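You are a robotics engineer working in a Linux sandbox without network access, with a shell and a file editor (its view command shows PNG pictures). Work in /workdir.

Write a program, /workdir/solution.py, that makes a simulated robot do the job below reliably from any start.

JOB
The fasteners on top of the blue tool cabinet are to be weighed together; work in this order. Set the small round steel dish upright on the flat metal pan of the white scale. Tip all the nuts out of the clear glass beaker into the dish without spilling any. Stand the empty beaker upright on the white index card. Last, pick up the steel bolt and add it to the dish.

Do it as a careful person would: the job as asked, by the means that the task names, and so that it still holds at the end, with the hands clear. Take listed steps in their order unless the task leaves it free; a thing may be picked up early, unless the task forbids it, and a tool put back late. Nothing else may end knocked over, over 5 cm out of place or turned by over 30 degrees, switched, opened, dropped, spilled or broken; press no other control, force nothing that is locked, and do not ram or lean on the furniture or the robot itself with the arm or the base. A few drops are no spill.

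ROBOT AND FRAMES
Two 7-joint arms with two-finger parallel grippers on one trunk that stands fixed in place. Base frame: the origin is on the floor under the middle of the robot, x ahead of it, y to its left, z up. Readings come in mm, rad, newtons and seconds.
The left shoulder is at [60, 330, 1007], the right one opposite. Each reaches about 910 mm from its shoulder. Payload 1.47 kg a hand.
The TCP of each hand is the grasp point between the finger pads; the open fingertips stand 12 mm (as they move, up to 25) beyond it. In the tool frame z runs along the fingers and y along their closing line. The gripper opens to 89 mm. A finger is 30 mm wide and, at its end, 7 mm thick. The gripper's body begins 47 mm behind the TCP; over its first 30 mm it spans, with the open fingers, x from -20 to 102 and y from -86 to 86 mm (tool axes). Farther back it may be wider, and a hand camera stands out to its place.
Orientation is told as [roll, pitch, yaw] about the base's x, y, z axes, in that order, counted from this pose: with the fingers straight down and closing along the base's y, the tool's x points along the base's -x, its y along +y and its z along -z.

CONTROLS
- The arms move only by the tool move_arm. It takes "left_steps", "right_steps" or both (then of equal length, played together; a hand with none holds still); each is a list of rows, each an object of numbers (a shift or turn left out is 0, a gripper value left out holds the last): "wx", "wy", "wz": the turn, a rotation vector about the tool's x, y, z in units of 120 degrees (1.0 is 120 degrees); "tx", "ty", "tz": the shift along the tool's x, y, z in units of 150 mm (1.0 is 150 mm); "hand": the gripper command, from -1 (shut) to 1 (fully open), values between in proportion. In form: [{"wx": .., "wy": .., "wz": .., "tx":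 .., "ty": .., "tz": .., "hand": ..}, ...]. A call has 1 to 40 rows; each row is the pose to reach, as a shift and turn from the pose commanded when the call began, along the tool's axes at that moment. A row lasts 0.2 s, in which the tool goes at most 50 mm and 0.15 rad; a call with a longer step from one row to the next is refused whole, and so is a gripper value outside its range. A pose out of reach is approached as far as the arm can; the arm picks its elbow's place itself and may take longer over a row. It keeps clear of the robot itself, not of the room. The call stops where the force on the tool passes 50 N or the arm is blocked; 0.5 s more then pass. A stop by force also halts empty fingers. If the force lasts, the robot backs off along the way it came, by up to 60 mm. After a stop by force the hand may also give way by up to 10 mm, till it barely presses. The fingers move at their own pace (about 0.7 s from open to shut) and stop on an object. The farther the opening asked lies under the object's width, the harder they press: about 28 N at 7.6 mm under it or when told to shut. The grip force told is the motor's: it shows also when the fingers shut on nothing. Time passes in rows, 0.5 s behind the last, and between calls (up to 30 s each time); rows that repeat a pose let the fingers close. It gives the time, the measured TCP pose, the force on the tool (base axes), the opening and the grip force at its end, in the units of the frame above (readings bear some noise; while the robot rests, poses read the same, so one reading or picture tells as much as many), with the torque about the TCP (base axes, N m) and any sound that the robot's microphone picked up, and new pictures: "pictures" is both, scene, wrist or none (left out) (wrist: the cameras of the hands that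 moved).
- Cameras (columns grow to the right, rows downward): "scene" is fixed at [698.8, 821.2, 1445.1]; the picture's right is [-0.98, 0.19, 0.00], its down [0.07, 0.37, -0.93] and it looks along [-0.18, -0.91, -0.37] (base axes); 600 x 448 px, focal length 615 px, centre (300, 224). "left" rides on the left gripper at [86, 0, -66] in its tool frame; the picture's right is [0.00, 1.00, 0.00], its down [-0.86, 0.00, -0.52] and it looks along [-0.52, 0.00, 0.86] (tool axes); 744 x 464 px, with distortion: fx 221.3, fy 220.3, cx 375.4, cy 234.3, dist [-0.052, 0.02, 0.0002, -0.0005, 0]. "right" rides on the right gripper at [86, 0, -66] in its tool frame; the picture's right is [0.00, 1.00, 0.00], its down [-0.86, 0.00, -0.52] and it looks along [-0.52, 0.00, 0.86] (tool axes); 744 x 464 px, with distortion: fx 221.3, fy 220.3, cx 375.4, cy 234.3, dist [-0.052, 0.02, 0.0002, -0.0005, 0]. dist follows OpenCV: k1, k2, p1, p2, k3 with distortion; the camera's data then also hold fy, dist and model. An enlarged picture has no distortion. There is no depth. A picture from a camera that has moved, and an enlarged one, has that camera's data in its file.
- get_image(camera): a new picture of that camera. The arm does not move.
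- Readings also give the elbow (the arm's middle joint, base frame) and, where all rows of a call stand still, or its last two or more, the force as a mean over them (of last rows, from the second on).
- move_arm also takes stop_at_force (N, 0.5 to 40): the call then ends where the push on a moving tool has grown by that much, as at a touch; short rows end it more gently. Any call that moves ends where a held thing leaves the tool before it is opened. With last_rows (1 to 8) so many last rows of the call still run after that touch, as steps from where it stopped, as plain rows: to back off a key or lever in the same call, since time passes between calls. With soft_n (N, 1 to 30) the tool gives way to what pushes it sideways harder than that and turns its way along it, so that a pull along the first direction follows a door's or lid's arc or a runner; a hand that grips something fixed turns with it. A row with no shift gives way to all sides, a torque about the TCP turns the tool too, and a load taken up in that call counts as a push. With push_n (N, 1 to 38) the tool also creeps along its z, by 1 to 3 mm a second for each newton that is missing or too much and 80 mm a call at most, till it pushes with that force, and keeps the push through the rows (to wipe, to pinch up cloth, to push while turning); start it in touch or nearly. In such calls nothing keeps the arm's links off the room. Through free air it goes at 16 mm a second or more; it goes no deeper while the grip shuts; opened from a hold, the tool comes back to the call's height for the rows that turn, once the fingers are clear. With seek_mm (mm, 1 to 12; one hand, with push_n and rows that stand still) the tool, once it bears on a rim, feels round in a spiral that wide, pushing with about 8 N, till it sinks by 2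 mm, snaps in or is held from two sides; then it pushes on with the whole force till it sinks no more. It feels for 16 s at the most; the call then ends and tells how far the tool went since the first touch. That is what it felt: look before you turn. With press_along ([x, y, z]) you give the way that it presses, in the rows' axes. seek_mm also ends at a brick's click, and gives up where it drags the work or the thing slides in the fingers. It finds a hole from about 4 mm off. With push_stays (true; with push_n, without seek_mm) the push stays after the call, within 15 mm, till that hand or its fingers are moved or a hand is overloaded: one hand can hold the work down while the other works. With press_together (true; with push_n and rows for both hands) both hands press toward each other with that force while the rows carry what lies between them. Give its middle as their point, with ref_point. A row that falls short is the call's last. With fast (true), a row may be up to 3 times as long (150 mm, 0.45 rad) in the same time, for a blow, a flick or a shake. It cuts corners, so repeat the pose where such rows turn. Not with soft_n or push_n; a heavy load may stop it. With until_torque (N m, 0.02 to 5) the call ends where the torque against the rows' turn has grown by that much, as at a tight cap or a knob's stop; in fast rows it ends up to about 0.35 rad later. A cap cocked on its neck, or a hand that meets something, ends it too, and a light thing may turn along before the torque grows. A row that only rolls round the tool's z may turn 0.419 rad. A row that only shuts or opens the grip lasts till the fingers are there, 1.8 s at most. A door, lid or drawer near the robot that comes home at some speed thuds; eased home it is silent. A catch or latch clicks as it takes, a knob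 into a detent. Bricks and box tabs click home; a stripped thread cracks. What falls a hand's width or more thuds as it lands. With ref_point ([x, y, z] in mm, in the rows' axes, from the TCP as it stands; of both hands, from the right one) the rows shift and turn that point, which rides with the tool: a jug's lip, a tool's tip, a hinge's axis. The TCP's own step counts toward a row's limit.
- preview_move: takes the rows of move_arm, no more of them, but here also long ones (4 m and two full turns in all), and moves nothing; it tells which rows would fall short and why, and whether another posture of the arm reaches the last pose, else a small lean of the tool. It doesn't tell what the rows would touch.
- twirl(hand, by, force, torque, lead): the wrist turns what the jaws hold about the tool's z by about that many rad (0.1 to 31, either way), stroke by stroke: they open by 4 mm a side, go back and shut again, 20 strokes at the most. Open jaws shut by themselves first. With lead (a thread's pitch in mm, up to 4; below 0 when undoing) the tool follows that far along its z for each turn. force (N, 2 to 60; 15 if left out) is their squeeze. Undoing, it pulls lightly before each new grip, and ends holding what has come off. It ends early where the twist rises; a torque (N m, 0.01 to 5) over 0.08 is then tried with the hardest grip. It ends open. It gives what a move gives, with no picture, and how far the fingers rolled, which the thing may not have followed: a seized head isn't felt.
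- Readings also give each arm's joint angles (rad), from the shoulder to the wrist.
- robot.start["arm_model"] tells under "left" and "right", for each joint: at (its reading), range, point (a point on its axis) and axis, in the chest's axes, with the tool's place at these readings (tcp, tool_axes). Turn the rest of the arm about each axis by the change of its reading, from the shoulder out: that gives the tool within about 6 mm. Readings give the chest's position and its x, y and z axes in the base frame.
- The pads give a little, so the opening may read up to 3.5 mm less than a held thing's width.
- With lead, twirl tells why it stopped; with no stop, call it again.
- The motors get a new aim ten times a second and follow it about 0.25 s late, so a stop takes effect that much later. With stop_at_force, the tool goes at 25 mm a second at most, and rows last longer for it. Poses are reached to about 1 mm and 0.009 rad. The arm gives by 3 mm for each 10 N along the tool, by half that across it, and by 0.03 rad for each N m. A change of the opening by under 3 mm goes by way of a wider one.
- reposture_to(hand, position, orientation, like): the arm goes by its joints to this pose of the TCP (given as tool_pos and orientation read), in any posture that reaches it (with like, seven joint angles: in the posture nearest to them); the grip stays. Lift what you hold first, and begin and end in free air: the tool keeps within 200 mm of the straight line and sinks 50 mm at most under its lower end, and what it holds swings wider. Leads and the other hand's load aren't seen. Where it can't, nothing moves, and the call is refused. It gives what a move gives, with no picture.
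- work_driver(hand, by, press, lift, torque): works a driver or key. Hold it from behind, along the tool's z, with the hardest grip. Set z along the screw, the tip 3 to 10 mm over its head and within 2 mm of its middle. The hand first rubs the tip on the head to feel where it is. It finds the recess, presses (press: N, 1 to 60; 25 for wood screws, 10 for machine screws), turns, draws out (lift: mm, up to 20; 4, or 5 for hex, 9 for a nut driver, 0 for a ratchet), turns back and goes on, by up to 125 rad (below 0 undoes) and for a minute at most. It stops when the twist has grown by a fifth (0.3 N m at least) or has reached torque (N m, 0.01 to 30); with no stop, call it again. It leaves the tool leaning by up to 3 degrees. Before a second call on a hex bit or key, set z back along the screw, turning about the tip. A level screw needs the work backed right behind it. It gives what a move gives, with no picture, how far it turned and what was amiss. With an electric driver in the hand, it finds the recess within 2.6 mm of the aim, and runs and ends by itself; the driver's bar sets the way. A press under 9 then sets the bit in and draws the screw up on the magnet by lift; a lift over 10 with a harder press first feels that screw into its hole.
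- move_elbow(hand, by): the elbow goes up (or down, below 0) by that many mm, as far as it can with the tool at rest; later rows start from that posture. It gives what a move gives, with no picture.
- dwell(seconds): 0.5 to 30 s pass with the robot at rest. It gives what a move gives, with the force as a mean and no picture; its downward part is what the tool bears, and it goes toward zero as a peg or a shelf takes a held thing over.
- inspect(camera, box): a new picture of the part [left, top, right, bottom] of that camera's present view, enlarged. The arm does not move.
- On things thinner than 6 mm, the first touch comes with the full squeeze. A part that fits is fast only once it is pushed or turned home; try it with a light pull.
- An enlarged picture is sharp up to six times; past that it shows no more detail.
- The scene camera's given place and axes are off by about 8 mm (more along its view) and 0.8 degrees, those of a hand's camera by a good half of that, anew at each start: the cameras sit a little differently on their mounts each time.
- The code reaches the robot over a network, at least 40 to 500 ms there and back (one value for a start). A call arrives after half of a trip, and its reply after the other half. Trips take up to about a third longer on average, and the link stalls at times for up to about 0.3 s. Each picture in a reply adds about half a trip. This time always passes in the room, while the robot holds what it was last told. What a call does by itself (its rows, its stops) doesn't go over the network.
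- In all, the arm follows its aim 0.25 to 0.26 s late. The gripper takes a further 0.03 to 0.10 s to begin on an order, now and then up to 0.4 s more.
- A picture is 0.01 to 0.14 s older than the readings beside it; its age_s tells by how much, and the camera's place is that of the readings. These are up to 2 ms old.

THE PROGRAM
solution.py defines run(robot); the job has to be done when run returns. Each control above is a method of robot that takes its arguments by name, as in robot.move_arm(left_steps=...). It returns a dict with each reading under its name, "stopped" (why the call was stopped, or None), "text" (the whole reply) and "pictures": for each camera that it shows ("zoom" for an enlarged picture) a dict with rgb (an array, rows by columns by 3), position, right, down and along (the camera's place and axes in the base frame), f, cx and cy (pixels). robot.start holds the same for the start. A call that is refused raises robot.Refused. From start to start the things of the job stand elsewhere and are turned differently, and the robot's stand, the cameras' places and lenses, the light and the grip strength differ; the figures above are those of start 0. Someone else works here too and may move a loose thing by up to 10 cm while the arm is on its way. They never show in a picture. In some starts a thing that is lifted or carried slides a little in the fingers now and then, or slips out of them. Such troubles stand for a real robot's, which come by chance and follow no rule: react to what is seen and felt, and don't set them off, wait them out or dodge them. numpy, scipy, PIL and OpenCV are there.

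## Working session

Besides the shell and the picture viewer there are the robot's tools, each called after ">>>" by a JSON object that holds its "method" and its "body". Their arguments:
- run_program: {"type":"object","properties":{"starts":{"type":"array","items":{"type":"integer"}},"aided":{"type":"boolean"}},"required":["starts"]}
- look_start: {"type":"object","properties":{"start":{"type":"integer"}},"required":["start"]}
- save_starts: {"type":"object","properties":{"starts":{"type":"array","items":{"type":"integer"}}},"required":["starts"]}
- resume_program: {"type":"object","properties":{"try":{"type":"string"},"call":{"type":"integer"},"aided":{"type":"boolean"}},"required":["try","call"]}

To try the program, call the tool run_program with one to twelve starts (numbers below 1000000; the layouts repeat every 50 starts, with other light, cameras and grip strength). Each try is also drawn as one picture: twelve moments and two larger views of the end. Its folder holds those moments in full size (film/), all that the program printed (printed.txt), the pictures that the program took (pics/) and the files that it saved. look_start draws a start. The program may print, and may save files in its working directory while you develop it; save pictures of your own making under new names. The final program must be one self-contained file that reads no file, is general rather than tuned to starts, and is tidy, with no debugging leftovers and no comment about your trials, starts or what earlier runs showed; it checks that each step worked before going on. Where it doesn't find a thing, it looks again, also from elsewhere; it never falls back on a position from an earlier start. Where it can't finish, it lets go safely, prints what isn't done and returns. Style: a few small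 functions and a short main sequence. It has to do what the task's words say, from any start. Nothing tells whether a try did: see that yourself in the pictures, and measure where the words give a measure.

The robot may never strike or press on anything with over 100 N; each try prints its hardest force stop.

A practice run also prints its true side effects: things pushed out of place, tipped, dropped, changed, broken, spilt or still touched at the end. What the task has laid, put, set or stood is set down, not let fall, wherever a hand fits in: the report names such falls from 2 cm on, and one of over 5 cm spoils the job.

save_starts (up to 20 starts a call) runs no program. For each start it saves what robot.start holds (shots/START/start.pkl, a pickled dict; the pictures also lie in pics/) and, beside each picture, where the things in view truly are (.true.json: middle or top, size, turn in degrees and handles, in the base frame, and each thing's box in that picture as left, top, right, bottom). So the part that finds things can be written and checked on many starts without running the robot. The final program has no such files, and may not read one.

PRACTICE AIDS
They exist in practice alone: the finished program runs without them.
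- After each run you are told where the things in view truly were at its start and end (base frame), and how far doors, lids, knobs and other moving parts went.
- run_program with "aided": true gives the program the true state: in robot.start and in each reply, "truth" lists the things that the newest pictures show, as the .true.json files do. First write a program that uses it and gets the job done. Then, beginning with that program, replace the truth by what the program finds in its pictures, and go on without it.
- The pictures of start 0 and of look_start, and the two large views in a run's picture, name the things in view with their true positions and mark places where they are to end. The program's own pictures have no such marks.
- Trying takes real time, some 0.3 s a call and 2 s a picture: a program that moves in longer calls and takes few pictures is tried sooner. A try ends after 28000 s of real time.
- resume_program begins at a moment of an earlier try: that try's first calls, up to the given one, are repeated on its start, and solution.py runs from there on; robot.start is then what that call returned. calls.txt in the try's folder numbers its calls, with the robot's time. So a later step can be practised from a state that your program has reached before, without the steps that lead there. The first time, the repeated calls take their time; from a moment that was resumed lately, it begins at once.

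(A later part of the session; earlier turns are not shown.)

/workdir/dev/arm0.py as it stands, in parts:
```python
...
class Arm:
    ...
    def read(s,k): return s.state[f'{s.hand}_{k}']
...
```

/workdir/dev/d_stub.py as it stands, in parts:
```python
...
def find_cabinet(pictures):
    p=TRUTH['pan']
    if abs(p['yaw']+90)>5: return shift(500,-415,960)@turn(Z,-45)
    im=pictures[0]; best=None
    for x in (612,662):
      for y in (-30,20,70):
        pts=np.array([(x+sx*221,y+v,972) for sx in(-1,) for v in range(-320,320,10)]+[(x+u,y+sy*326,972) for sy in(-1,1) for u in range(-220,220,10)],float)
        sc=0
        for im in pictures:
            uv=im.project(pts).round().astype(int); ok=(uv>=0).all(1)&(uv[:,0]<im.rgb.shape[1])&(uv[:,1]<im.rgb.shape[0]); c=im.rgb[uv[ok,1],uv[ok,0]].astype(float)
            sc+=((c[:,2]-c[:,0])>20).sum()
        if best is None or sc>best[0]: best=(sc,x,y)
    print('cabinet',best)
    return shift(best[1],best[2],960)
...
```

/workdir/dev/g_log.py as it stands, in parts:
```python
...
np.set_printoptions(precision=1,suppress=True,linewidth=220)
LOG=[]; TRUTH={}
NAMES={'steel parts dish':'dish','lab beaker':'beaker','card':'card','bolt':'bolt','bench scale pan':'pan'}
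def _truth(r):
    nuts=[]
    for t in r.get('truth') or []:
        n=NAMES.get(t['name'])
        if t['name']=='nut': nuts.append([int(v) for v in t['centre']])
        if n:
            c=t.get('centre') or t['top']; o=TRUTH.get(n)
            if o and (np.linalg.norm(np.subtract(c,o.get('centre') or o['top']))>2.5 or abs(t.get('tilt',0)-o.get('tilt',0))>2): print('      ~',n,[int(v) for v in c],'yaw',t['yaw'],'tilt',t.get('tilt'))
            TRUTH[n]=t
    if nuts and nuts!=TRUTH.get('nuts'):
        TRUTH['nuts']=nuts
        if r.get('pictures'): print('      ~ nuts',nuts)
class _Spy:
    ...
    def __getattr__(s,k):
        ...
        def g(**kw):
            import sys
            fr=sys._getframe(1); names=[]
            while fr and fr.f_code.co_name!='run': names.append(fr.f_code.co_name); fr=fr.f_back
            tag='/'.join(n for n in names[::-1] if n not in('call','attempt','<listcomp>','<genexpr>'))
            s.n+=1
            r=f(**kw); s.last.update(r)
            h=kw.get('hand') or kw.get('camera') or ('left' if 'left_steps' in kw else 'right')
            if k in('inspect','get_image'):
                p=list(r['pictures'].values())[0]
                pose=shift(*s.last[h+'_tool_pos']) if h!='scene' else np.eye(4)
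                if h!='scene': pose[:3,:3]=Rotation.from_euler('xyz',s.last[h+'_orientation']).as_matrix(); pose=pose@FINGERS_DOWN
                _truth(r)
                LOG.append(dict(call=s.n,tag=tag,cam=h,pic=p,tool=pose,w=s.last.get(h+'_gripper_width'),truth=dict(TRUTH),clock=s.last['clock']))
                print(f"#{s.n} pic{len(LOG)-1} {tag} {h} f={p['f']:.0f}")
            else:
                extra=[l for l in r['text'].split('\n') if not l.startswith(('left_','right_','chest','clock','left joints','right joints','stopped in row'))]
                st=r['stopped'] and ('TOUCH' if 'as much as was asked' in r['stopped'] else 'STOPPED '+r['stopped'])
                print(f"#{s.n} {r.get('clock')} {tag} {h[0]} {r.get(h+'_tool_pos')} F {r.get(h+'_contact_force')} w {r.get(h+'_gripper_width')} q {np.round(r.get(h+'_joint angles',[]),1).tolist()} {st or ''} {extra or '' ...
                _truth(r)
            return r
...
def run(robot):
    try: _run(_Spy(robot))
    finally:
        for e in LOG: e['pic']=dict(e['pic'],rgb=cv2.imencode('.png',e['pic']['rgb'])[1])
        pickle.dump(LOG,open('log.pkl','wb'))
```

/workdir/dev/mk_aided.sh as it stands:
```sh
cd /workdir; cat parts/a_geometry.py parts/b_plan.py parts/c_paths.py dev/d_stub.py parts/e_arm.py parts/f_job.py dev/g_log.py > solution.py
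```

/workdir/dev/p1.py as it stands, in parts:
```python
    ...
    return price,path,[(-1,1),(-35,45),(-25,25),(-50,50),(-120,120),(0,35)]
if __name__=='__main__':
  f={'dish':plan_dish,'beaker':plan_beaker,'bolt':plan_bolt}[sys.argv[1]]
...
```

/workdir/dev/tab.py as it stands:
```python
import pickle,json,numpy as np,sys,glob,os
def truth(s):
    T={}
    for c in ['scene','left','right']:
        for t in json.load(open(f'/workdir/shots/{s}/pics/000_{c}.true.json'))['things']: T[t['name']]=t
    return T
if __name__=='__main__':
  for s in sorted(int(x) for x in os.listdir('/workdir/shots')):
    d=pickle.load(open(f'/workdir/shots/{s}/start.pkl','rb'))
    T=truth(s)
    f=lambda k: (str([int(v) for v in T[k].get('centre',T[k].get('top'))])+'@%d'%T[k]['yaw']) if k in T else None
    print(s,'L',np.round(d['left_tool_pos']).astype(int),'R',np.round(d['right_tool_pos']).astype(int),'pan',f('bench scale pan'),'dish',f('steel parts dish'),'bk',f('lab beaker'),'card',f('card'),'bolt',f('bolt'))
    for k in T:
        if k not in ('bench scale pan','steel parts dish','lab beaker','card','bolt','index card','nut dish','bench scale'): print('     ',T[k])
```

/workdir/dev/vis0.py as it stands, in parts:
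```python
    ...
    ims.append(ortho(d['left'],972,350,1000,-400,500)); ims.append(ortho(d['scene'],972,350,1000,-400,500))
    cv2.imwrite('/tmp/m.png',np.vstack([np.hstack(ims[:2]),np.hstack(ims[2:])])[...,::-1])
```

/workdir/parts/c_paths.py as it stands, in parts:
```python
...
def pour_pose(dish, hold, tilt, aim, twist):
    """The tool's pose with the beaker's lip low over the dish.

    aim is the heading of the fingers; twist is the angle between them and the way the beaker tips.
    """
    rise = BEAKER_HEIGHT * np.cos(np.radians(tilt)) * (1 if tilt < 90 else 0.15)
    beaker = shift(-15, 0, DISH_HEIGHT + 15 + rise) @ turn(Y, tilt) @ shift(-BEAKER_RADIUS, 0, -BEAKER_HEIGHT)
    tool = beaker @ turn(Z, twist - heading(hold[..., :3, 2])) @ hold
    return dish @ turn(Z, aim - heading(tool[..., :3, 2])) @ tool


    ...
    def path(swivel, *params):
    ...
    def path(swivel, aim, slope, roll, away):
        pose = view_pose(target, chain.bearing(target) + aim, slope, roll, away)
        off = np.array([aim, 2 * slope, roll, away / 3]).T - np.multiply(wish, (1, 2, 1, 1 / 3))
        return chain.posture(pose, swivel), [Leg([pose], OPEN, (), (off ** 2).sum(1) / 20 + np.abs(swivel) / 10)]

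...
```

```bash
cd /workdir && cut -c1-190 runs/005_start0/printed.txt | head -110
```

```text
#1 pic0 survey/look left f=212
#2 pic1 survey/look right f=212
cabinet (np.int64(154), 662, 20)
#3 4.0 survey/views/bring/take_posture r [249.0, -506.9, 1207.3] F [-0.5, -0.9, -0.2] w 88.9 q [-0.7, -0.9, -0.0, 2.1, -0.0, 1.6, 0.0]  
#4 7.4 survey/views/bring/take_posture l [537.2, 160.9, 1246.1] F [-0.1, -0.2, 0.0] w 88.8 q [0.3, -0.1, -0.1, 1.5, 0.4, 1.4, -0.1]  
#5 pic2 survey/views/look left f=212
#6 9.7 survey/views/bring/take_posture l [417.2, 132.3, 1192.9] F [0.0, -0.5, 0.0] w 88.8 q [0.5, -0.8, 0.0, 2.4, 0.0, 0.7, -0.0]  
#7 pic3 survey/views/look left f=212
#8 12.0 survey/views/bring/take_posture l [457.1, 16.5, 1245.5] F [0.3, 0.7, 0.8] w 88.8 q [0.7, -0.1, 0.1, 1.5, -0.4, 1.4, 0.1]  
      ~ nuts [[567, -95, 968], [567, -125, 968], [586, -110, 968]]
#9 pic4 survey/views/look left f=212
#10 13.7 survey/views/bring/take_posture l [546.8, 56.5, 1244.9] F [0.5, -0.1, -0.6] w 88.8 q [0.5, 0.2, 0.0, 1.1, -0.0, 1.6, 0.1]  
      ~ nuts [[567, -125, 968], [548, -110, 968]]
#11 pic5 survey/views/look left f=212
#12 16.4 survey/views/bring/take_posture l [248.9, 506.7, 1206.7] F [0.2, 0.0, 0.2] w 88.8 q [-0.7, -0.9, -0.0, 2.1, -0.0, 1.6, 0.0]  
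#13 19.6 survey/views/bring/take_posture r [457.2, 14.0, 1246.2] F [0.1, -0.2, -0.2] w 88.9 q [0.7, -0.0, 0.2, 1.4, -0.4, 1.4, 0.1]  
#14 pic6 survey/views/look right f=212
#15 22.5 survey/views/bring/take_posture r [424.1, -103.8, 1193.3] F [-0.1, -0.8, 0.5] w 88.9 q [0.6, -0.7, -0.0, 2.3, -0.0, 0.7, 0.0]  
      ~ nuts [[567, -95, 968], [567, -125, 968], [586, -110, 968]]
#16 pic7 survey/views/look right f=212
#17 24.6 survey/views/bring/take_posture r [545.3, -124.9, 1245.4] F [-0.1, -0.8, 0.0] w 88.9 q [0.4, -0.0, -0.1, 1.4, 0.4, 1.4, -0.1]  
      ~ nuts [[567, -95, 968], [567, -125, 968], [548, -110, 968], [586, -110, 968]]
#18 pic8 survey/views/look right f=212
#19 26.1 survey/views/bring/take_posture r [543.3, -34.5, 1248.6] F [0.7, 1.0, 0.1] w 88.9 q [0.5, 0.2, 0.0, 1.1, 0.0, 1.6, -0.1]  
      ~ nuts [[567, -125, 968], [548, -110, 968], [586, -110, 968]]
#20 pic9 survey/views/look right f=212
#21 33.0 set_dish_on_scale/pick_up/bring/take_posture r [571.4, -237.2, 1180.3] F [-1.0, -0.3, 0.2] w 88.9 q [0.6, -0.2, -0.2, 1.8, -0.5, 1.1, 1.4]  
#22 34.5 set_dish_on_scale/pick_up/move r [618.1, -229.5, 1079.7] F [0.5, -0.3, -0.2] w 33.5 q [0.6, -0.0, -0.3, 2.0, -0.5, 0.8, 1.4]  
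#23 pic10 set_dish_on_scale/pick_up/check/look right f=212
#24 36.1 set_dish_on_scale/pick_up/move r [635.4, -234.4, 1051.5] F [-0.7, 0.6, -0.4] w 33.5 q [0.5, 0.0, -0.3, 2.0, -0.5, 0.7, 1.4]  
#25 pic11 set_dish_on_scale/pick_up/check/look right f=212
#26 38.8 set_dish_on_scale/pick_up/move r [658.9, -247.8, 1012.8] F [0.2, 0.2, 0.4] w 33.5 q [0.5, 0.1, -0.3, 2.0, -0.5, 0.6, 1.4]  
#27 40.0 set_dish_on_scale/pick_up/move r [664.1, -249.2, 1007.3] F [0.0, -0.6, -0.3] w 33.5 q [0.5, 0.1, -0.3, 2.0, -0.5, 0.6, 1.4]  
#28 pic12 set_dish_on_scale/pick_up/check/look right f=212
#29 41.4 set_dish_on_scale/pick_up/grip r [663.5, -247.9, 1007.1] F [-0.1, 2.5, -0.1] w 6.1 q [0.5, 0.1, -0.3, 2.0, -0.5, 0.6, 1.4]  
      ~ dish [719, -201, 981] yaw -64.0 tilt 0
#30 42.5 set_dish_on_scale/pick_up/move r [664.1, -249.4, 1025.9] F [0.3, 0.2, -3.5] w 5.6 q [0.5, 0.1, -0.3, 1.9, -0.5, 0.7, 1.4]  
      ~ dish [719, -203, 995] yaw -65.0 tilt 3
#31 pic13 set_dish_on_scale/pick_up/look right f=212
#32 44.7 set_dish_on_scale/pick_up/move r [662.3, -248.0, 1125.7] F [-0.4, -0.5, -2.8] w 5.6 q [0.5, 0.1, -0.3, 1.7, -0.4, 0.9, 1.3]  
      ~ dish [717, -202, 1095] yaw -65.0 tilt 3
#33 49.4 set_dish_on_scale/move r [636.1, 117.2, 1127.6] F [-0.4, -0.3, -2.8] w 4.9 q [0.8, 0.5, -0.1, 1.1, -0.3, 1.0, 1.0]  
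      ~ dish [653, 188, 1096] yaw -30.0 tilt 3
#34 pic14 set_dish_on_scale/check/look right f=212
#35 51.0 set_dish_on_scale/lower/move r [636.9, 118.7, 1100.6] F [0.0, 0.2, -2.1] w 4.9 q [0.8, 0.5, -0.1, 1.2, -0.3, 0.9, 1.0]  
      ~ dish [653, 189, 1068] yaw -29.0 tilt 4
#36 53.5 set_dish_on_scale/lower/move r [636.6, 118.1, 1083.8] F [-0.5, 0.5, -1.5] w 4.9 q [0.8, 0.5, -0.1, 1.2, -0.3, 0.9, 1.1] TOUCH 
      ~ dish [653, 189, 1053] yaw -30.0 tilt 2
#37 54.8 set_dish_on_scale/grip r [636.8, 119.0, 1083.9] F [0.4, 0.4, 0.1] w 29.9 q [0.8, 0.5, -0.1, 1.2, -0.3, 0.9, 1.1]  
#38 56.6 set_dish_on_scale/move r [587.5, 106.5, 1156.9] F [1.0, -0.7, 0.5] w 29.9 q [0.8, 0.4, -0.1, 1.3, -0.3, 1.0, 1.1]  
#39 pic15 set_dish_on_scale/check/look right f=212
#40 58.5 pour_nuts/pick_up/rise/move r [459.5, -2.0, 1180.7] F [-1.0, 0.5, 0.6] w 29.9 q [0.8, -0.2, -0.0, 1.9, -0.4, 1.0, 1.1]  
#41 73.4 pour_nuts/pick_up/bring/take_posture r [249.6, -506.5, 1207.0] F [-0.3, -0.8, -0.9] w 29.9 q [-0.7, -0.9, -0.0, 2.1, -0.0, 1.6, 0.0]  
#42 77.0 pour_nuts/pick_up/bring/take_posture l [409.7, -54.4, 1179.8] F [-0.1, -0.1, -0.7] w 88.8 q [1.0, -0.0, 0.3, 1.9, -1.2, 1.5, 1.8]  
#43 79.6 pour_nuts/pick_up/move l [484.2, -140.0, 1055.2] F [-0.7, -1.2, 0.5] w 88.8 q [1.1, 0.4, 0.1, 1.6, -1.3, 1.3, 2.0]  
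#44 pic16 pour_nuts/pick_up/check/look left f=224
#45 81.3 pour_nuts/pick_up/move l [511.8, -125.9, 1045.7] F [0.1, 0.9, 0.0] w 88.8 q [1.0, 0.4, 0.1, 1.6, -1.3, 1.3, 2.0]  
      ~ nuts [[586, -110, 968]]
#46 pic17 pour_nuts/pick_up/check/look left f=212
#47 84.1 pour_nuts/pick_up/move l [554.0, -113.9, 1024.0] F [1.0, -0.3, 0.5] w 88.8 q [1.0, 0.5, 0.1, 1.6, -1.4, 1.2, 2.0]  
#48 85.3 pour_nuts/pick_up/move l [561.8, -113.6, 1021.8] F [0.0, 0.8, 0.2] w 88.8 q [0.9, 0.5, 0.1, 1.6, -1.4, 1.2, 2.0]  
      ~ nuts [[567, -95, 968], [567, -125, 968], [548, -110, 968], [586, -110, 968]]
#49 pic18 pour_nuts/pick_up/check/look left f=212
#50 87.1 pour_nuts/pick_up/grip l [561.9, -113.4, 1021.8] F [-0.3, -0.7, -0.5] w 70.1 q [0.9, 0.5, 0.1, 1.6, -1.4, 1.2, 2.0]  
#51 89.1 pour_nuts/pick_up/move l [562.4, -114.5, 1041.6] F [0.4, 0.2, -1.2] w 70.1 q [0.9, 0.5, 0.1, 1.6, -1.3, 1.2, 1.9]  
      ~ beaker [568, -113, 1027] yaw 90.0 tilt 1
#52 pic19 pour_nuts/pick_up/look left f=212
#53 91.2 pour_nuts/pick_up/move l [562.3, -113.5, 1142.5] F [0.2, 0.3, -1.7] w 70.1 q [0.9, 0.4, 0.1, 1.4, -1.3, 1.3, 1.7]  
      ~ beaker [565, -114, 1128] yaw 86.0 tilt 1
#54 96.1 pour_nuts/move l [605.1, 165.6, 1150.8] F [-0.5, -0.2, -0.3] w 70.0 q [0.8, 0.2, -0.1, 1.6, -1.2, 1.5, 1.8]  
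      ~ beaker [606, 165, 1135] yaw 120.0 tilt 1
      ~ nuts [[597, 178, 1095], [614, 154, 1095], [589, 157, 1095], [622, 176, 1095]]
#55 pic20 pour_nuts/look left f=212
#56 98.6 pour_nuts/move l [584.6, 183.9, 1159.4] F [-0.1, 0.2, -1.4] w 70.0 q [0.6, 0.1, -0.1, 1.5, -0.6, 1.5, 0.9]  
      ~ beaker [575, 183, 1147] yaw 96.0 tilt 40
      ~ nuts [[559, 201, 1109], [562, 172, 1106], [554, 184, 1113], [566, 187, 1103]]
#57 pic21 pour_nuts/look left f=212
#58 101.5 pour_nuts/move l [619.7, 234.8, 1140.1] F [0.1, 0.8, -2.0] w 70.0 q [0.4, 0.2, -0.1, 1.5, -0.5, 1.4, -0.4]  
      ~ beaker [610, 247, 1135] yaw 37.0 tilt 75
      ~ nuts [[605, 286, 1113], [582, 268, 1108], [590, 277, 1119], [595, 276, 1104]]
#59 pic22 pour_nuts/check/look left f=212
#60 104.1 pour_nuts/move l [637.6, 233.6, 1127.1] F [-0.5, -0.7, -1.3] w 70.0 q [0.4, 0.2, -0.1, 1.5, -0.7, 1.3, -0.7]  
      ~ beaker [632, 249, 1127] yaw 15.0 tilt 91
#61 109.3 pour_nuts/move l [649.0, 225.8, 1130.4] F [-0.2, 0.6, -0.4] w 70.0 q [0.5, 0.2, -0.0, 1.5, -0.8, 1.3, -0.9]  
      ~ beaker [647, 241, 1133] yaw 1.0 tilt 103
#62 111.9 pour_nuts/move l [655.6, 213.1, 1131.3] F [0.1, 0.3, -0.5] w 70.0 q [0.5, 0.3, -0.0, 1.5, -1.0, 1.3, -1.0]  
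      ~ beaker [656, 228, 1139] yaw -9.0 tilt 119
#63 pic23 pour_nuts/look left f=212
#64 115.3 pour_nuts/move l [620.2, 234.6, 1141.2] F [0.6, -0.3, -1.1] w 70.0 q [0.4, 0.2, -0.1, 1.5, -0.5, 1.4, -0.4]  
      ~ beaker [610, 246, 1136] yaw 36.0 tilt 76
#65 pic24 pour_nuts/look left f=212
#66 119.8 pour_nuts/move l [602.1, 165.4, 1149.1] F [-0.2, 0.2, -0.6] w 70.0 q [0.7, 0.2, -0.0, 1.7, -1.2, 1.5, 1.8]  
      ~ beaker [603, 164, 1131] yaw 119.0 tilt 3
#67 125.5 stand_beaker_on_card/move l [401.2, -236.1, 1141.3] F [0.2, 0.3, -0.4] w 70.0 q [1.2, 0.4, 0.3, 1.4, -1.3, 1.4, 1.8]  
      ~ beaker [400, -238, 1124] yaw 71.0 tilt 3
      ~ nuts [[643, 168, 1048], [664, 151, 1053]]
#68 pic25 stand_beaker_on_card/check/look left f=261
#69 129.7 stand_beaker_on_card/move l [521.2, -224.8, 1048.2] F [0.0, -0.6, -1.7] w 70.0 q [1.0, 0.6, 0.2, 1.4, -1.4, 1.2, 1.8]  
      ~ beaker [518, -226, 1028] yaw 70.0 tilt 3
#70 pic26 stand_beaker_on_card/check/look left f=212
#71 132.6 stand_beaker_on_card/lower/move l [522.4, -225.9, 1030.7] F [0.5, -0.1, 0.9] w 70.0 q [1.0, 0.6, 0.2, 1.4, -1.4, 1.1, 1.9] TOUCH 
      ~ beaker [520, -228, 1011] yaw 70.0 tilt 3
#72 133.5 stand_beaker_on_card/grip l [522.4, -225.9, 1030.7] F [-0.2, 0.3, -0.6] w 88.5 q [1.0, 0.6, 0.2, 1.4, -1.4, 1.1, 1.9]  
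      ~ beaker [520, -228, 1010] yaw 70.0 tilt 0
#73 135.3 stand_beaker_on_card/move l [438.0, -233.2, 1064.3] F [0.9, 0.1, -0.4] w 88.5 q [1.1, 0.5, 0.2, 1.5, -1.4, 1.3, 1.9]  
#74 pic27 stand_beaker_on_card/check/look left f=224
#75 137.7 add_bolt/pick_up/rise/move l [350.8, -103.5, 1182.8] F [-0.4, -0.8, 0.1] w 88.5 q [1.1, -0.1, 0.3, 1.9, -1.2, 1.4, 1.8]  
#76 145.3 add_bolt/pick_up/bring/take_posture l [441.7, -23.5, 1179.7] F [0.6, -0.3, 0.0] w 88.5 q [0.5, 0.2, 0.2, 1.2, 0.1, 1.7, -1.2]  
#77 146.9 add_bolt/pick_up/move l [493.1, -69.4, 1077.3] F [-1.0, 0.6, 0.5] w 30.3 q [0.5, 0.4, 0.2, 1.3, 0.0, 1.5, -1.2]  
#78 pic28 add_bolt/pick_up/check/look left f=217
```

View /workdir/runs/005_start0/film.png

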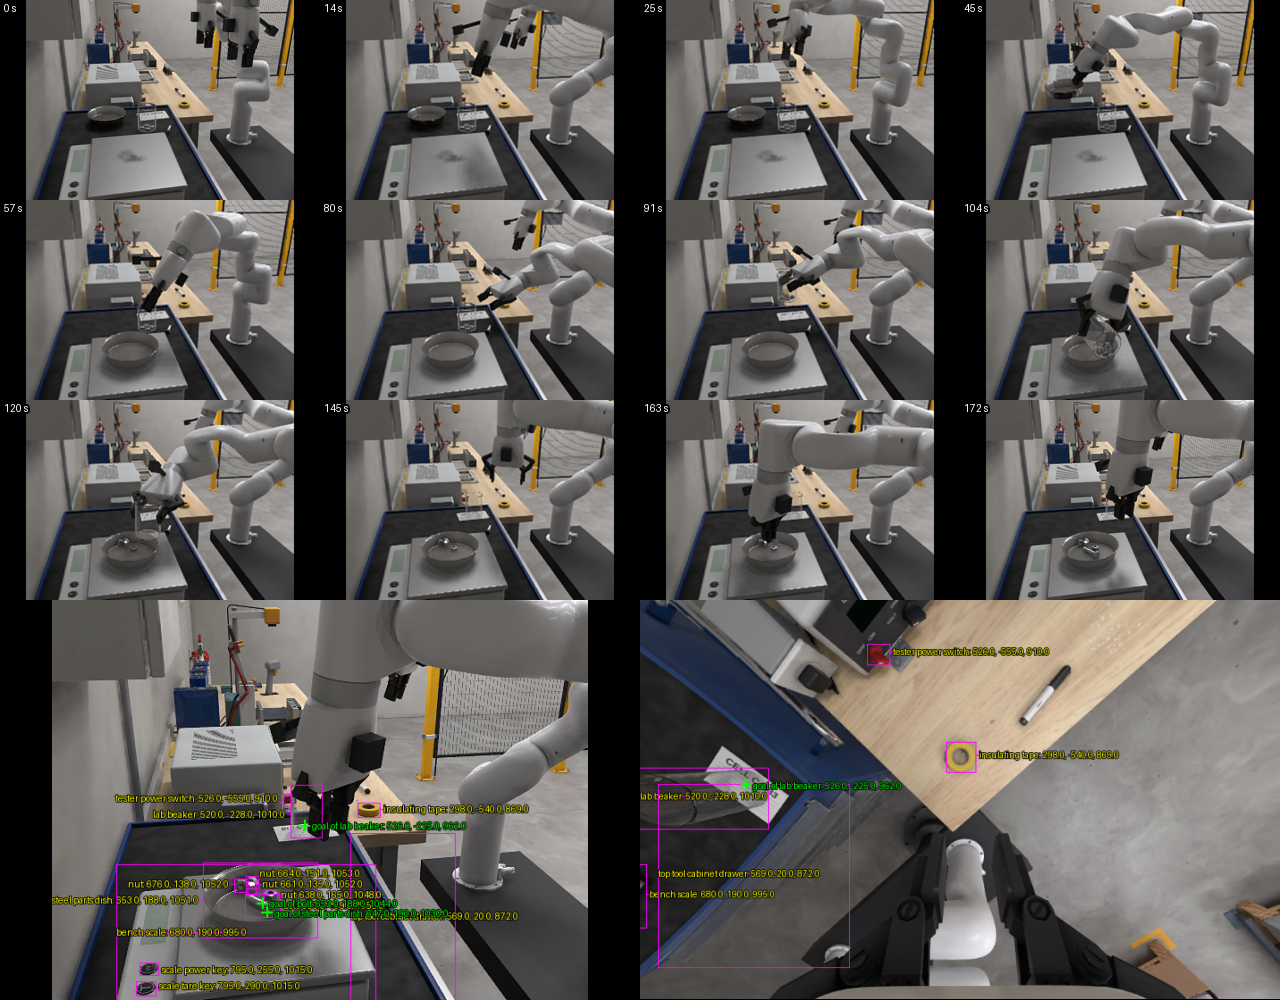

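```bash
cd /workdir && cat > dev/show.py <<'EOF'
import sys,pickle,cv2,numpy as np
def load(run):
    L=pickle.load(open(f'/workdir/runs/{run}/log.pkl','rb'))
    return L
def rgb(e):
    r=e['pic']['rgb']
    return r if r.ndim==3 else cv2.imdecode(r,1)
def sheet(ims,cols,w,out='/tmp/m.png',labels=None):
    ims=[cv2.resize(i,(w,int(i.shape[0]*w/i.shape[1])),interpolation=cv2.INTER_AREA) for i in ims]
    h=max(i.shape[0] for i in ims)
    S=np.zeros((h*((len(ims)+cols-1)//cols),w*cols,3),np.uint8)
    for k,i in enumerate(ims):
        i=i.copy()
        if labels: cv2.putText(i,labels[k],(3,14),0,0.45,(255,255,0),1)
        S[h*(k//cols):h*(k//cols)+i.shape[0],w*(k%cols):w*(k%cols+1)]=i
    cv2.imwrite(out,S[...,::-1])
if __name__=='__main__':
    L=load(sys.argv[1]); idx=eval(sys.argv[4])
    sheet([rgb(L[i]) for i in idx],int(sys.argv[2]),int(sys.argv[3]),labels=[f"{i} {L[i]['cam'][0]} {L[i]['tag'][:30]} {rgb(L[i]).shape[:2]}" for i in idx])
EOF
python3 dev/show.py 005_start0 3 600 "range(0,12)"; ls runs/005_start0/pics | head
```

```text
000_left.json
000_left.png
000_right.json
000_right.png
000_scene.json
000_scene.png
001_zoom.json
001_zoom.png
002_zoom.json
002_zoom.png
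```

View /tmp/m.png

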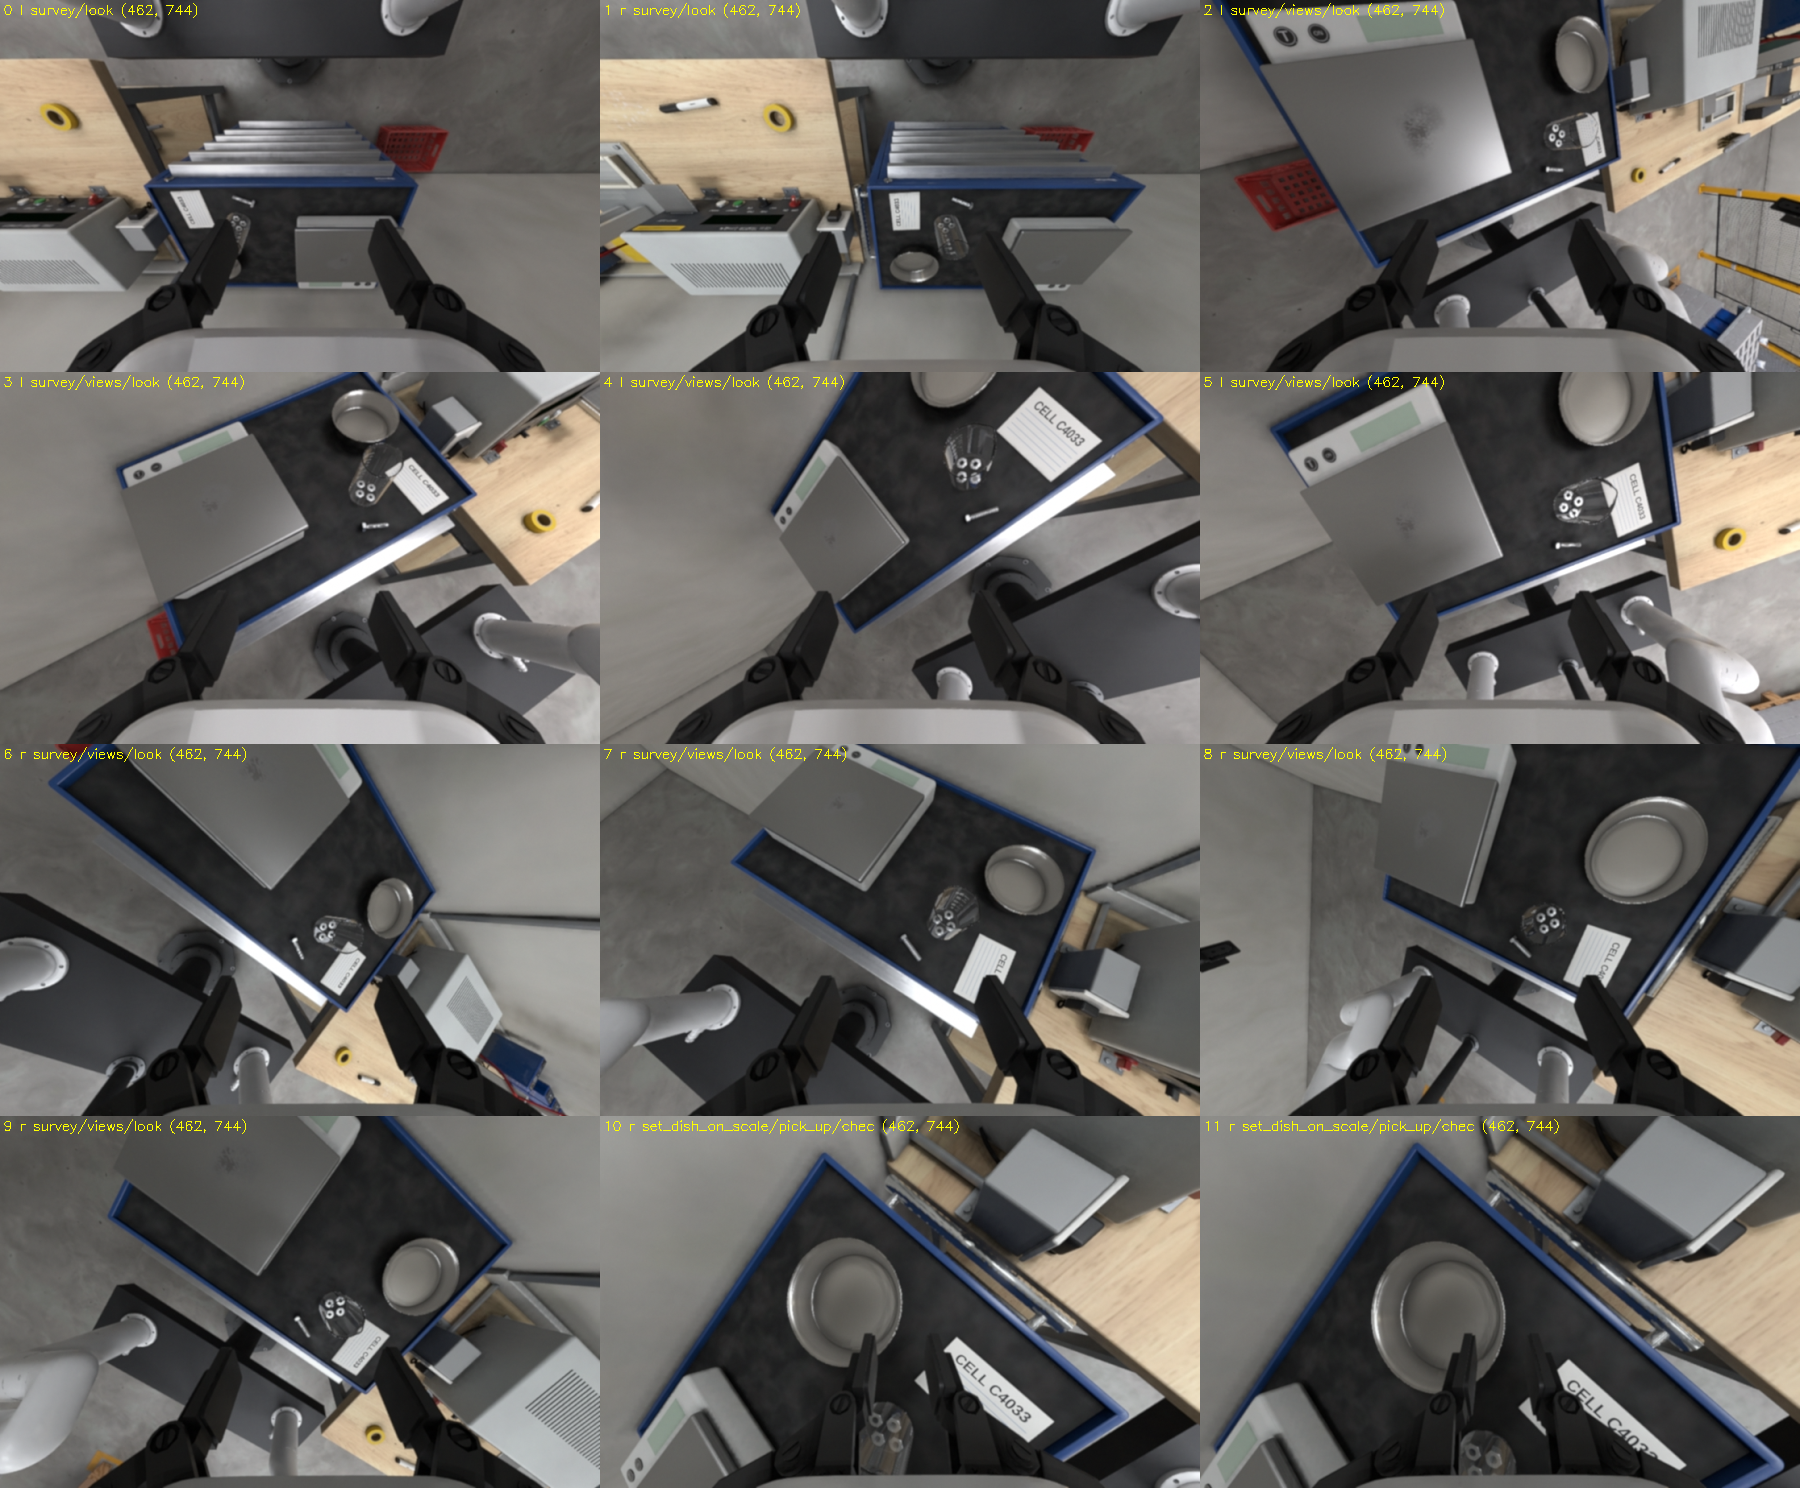

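```bash
cd /workdir && python3 dev/show.py 005_start0 4 480 "range(12,35)"
```

```text
(no output)
```

View /tmp/m.png

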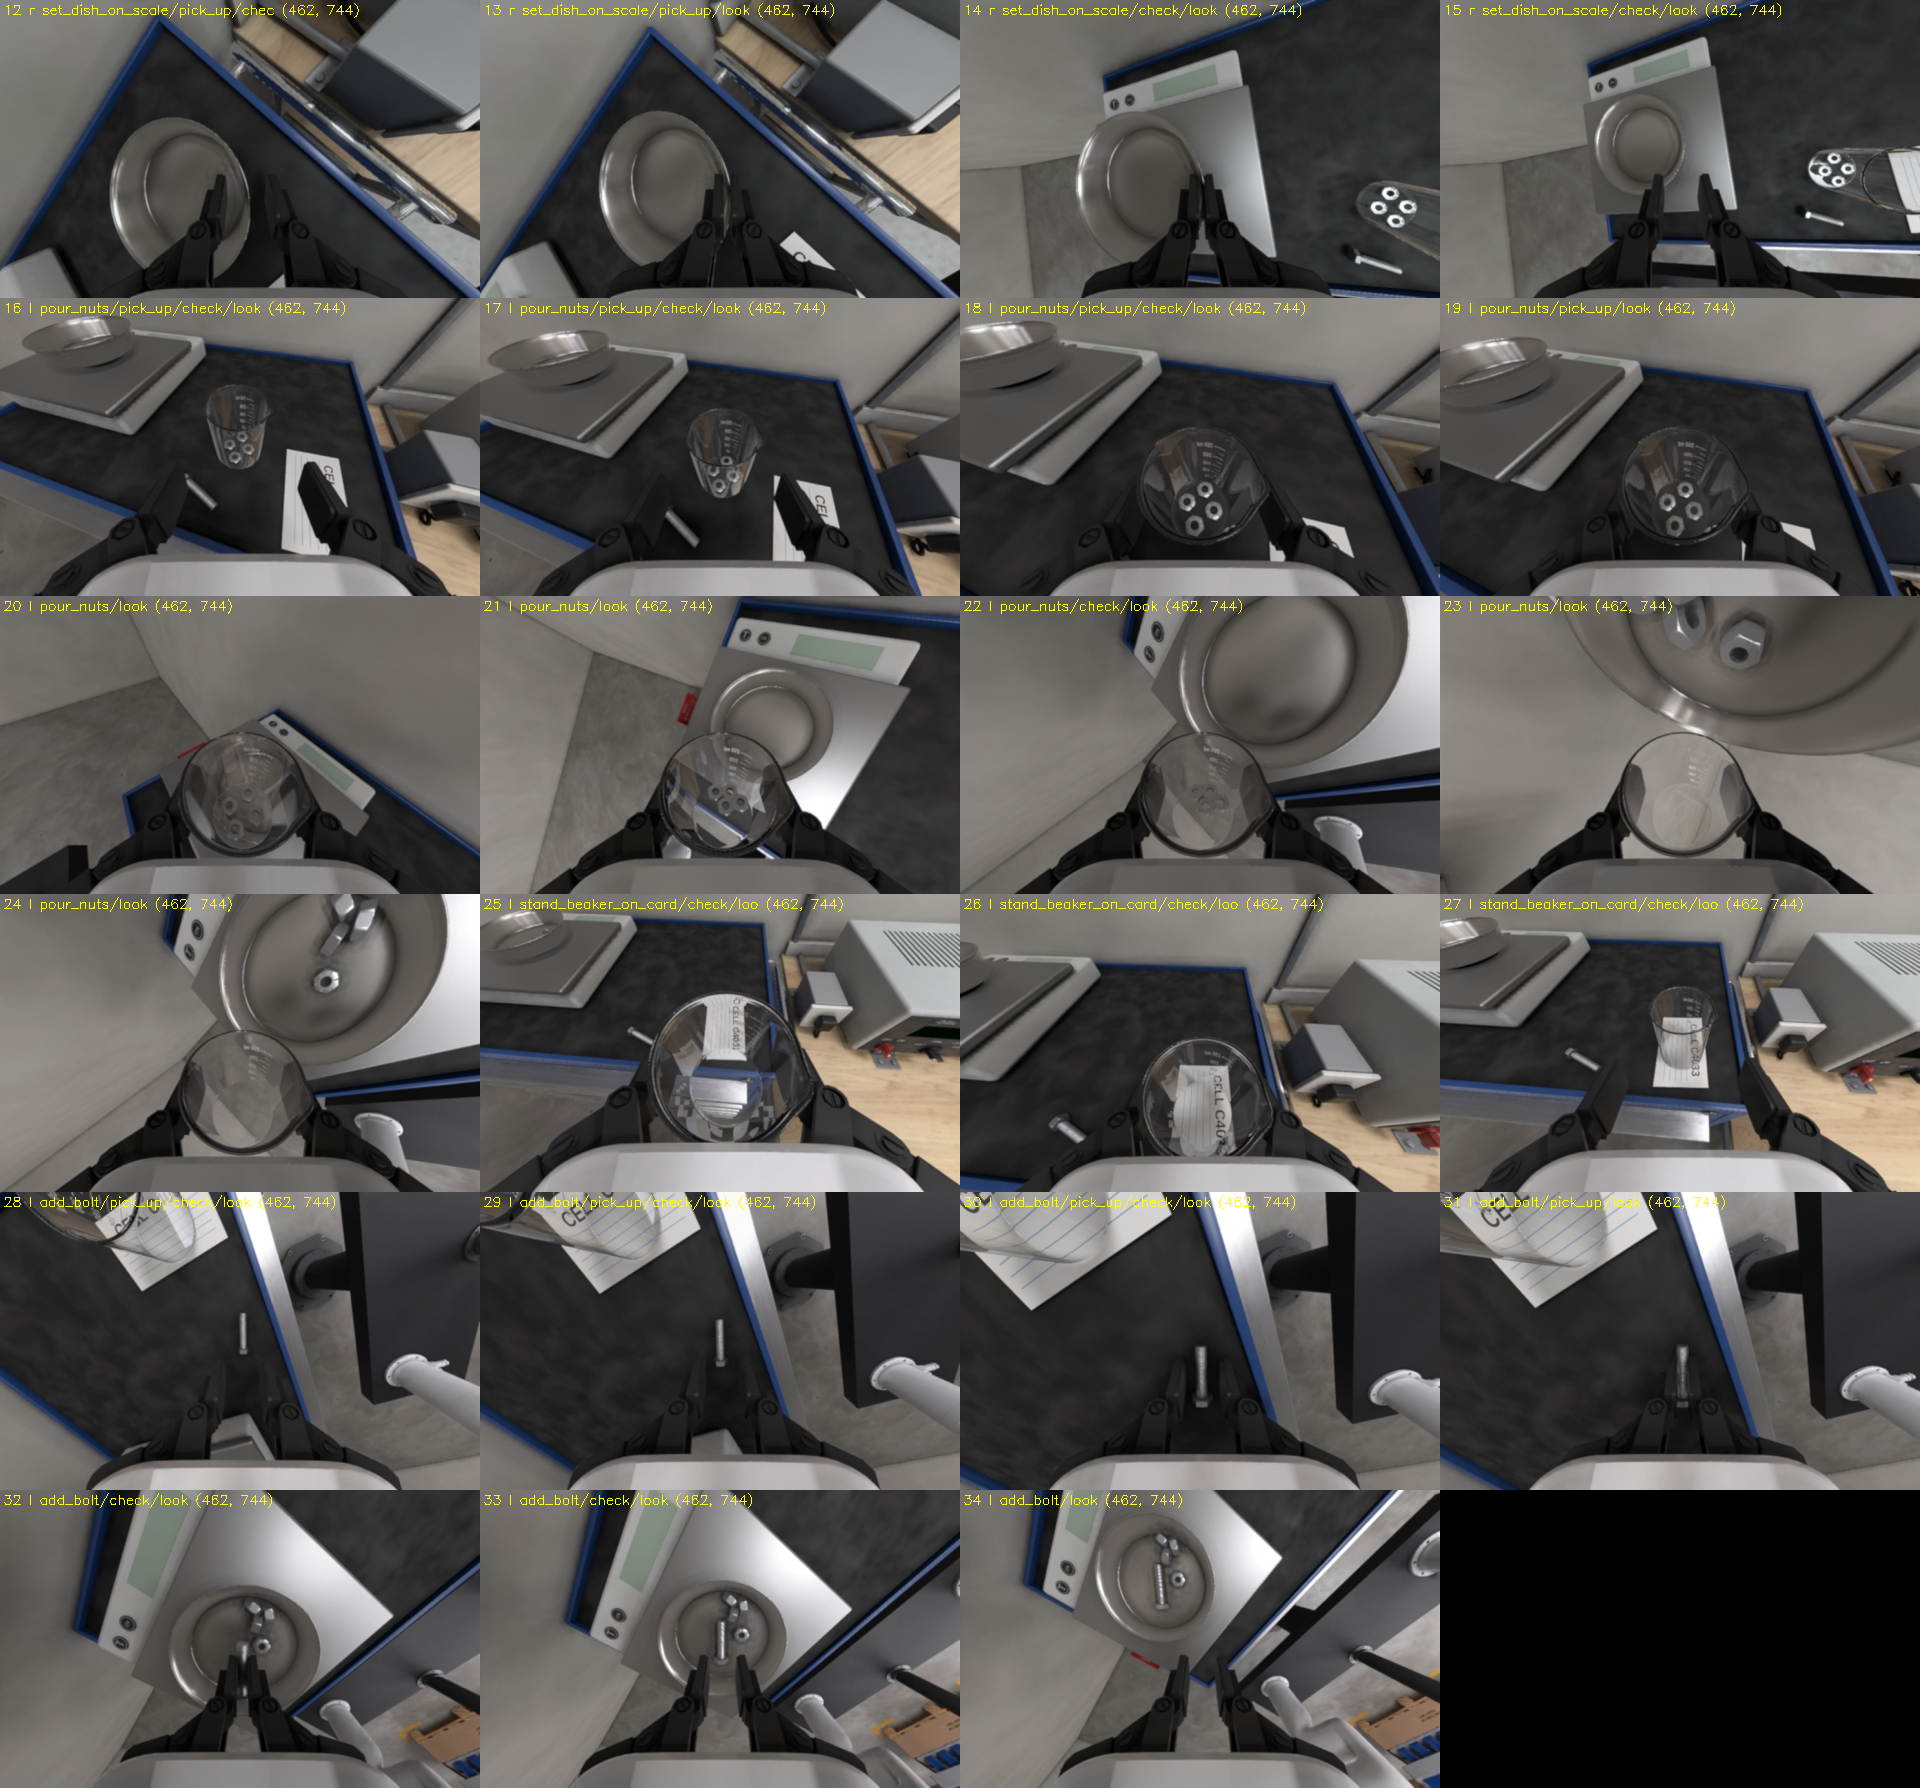

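```bash
cd /workdir && python3 - <<'EOF'
s=open('dev/g_log.py').read()
s=s.replace("LOG=[]; TRUTH={}\n","""LOG=[]; TRUTH={}
import builtins
_TR=open('trace.txt','w')
def _t(*a): builtins.print(*a,file=_TR,flush=True)
def print(*a): builtins.print(*a); _t('>>>',*a)
""")
s=s.replace("print('      ~'","_t('      ~'").replace("print('      ~ nuts'","_t('      ~ nuts'").replace('print(f"#{s.n}','_t(f"#{s.n}')
s=s.replace("""                _truth(r)
            return r""","""                if st and st!='TOUCH' or extra: builtins.print(s.n,tag,st,extra)
                _truth(r)
            return r""")
s=s.replace("        pickle.dump(LOG","        pickle.dump(robot.start.get('arm_model'),open('model.pkl','wb'))\n        pickle.dump(LOG")
open('dev/g_log.py','w').write(s)
EOF
sed -i 's/beaker = shift(-15, 0, DISH_HEIGHT + 15 + rise)/beaker = shift(-25, 0, DISH_HEIGHT + 15 + rise)/' parts/c_paths.py
sed -i "s/    print('cabinet',best)/    pass/" dev/d_stub.py
sh dev/mk_aided.sh; python3 -c "import ast;ast.parse(open('solution.py').read())"; python3 - <<'EOF'
import sys,json,collections
sys.path.insert(0,'/workdir/dev')
from tab import truth
S=collections.defaultdict(collections.Counter)
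for s in range(30):
    for k,t in truth(s).items(): S[k][str(t.get('size'))]+=1
for k in S: print(k,dict(S[k]))
print(truth(0)['bolt'],truth(0)['bench scale pan'])
EOF
```

```text
steel parts dish {'[150.0, 146.0, 42.0]': 30}
bench scale pan {'[250.0, 220.0]': 30}
lab beaker {'[75.0, 71.0, 95.0]': 30}
card {'[120.0, 70.0]': 30}
bolt {'[58.0, 20.0, 17.0]': 30}
nut dish {'[94.0, 94.0]': 30}
index card {'[127.0, 76.0, 2.0]': 24}
bench scale {'[270.0, 295.0, 70.0]': 6}
top tool cabinet drawer {'None': 4}
scale power key {'None': 2}
scale tare key {'None': 1}
first aid cabinet door {'None': 2}
nut {'[19.0, 16.0, 8.0]': 1}
{'name': 'bolt', 'centre': [488.0, -80.0, 969.0], 'size': [58.0, 20.0, 17.0], 'yaw': -113.0, 'tilt': 0, 'foot_top_z': [960.0, 977.0], 'box': [439, 245, 467, 261]} {'name': 'bench scale pan', 'top': [647.0, 190.0, 1030.0], 'size': [250.0, 220.0], 'yaw': -90.0}
```

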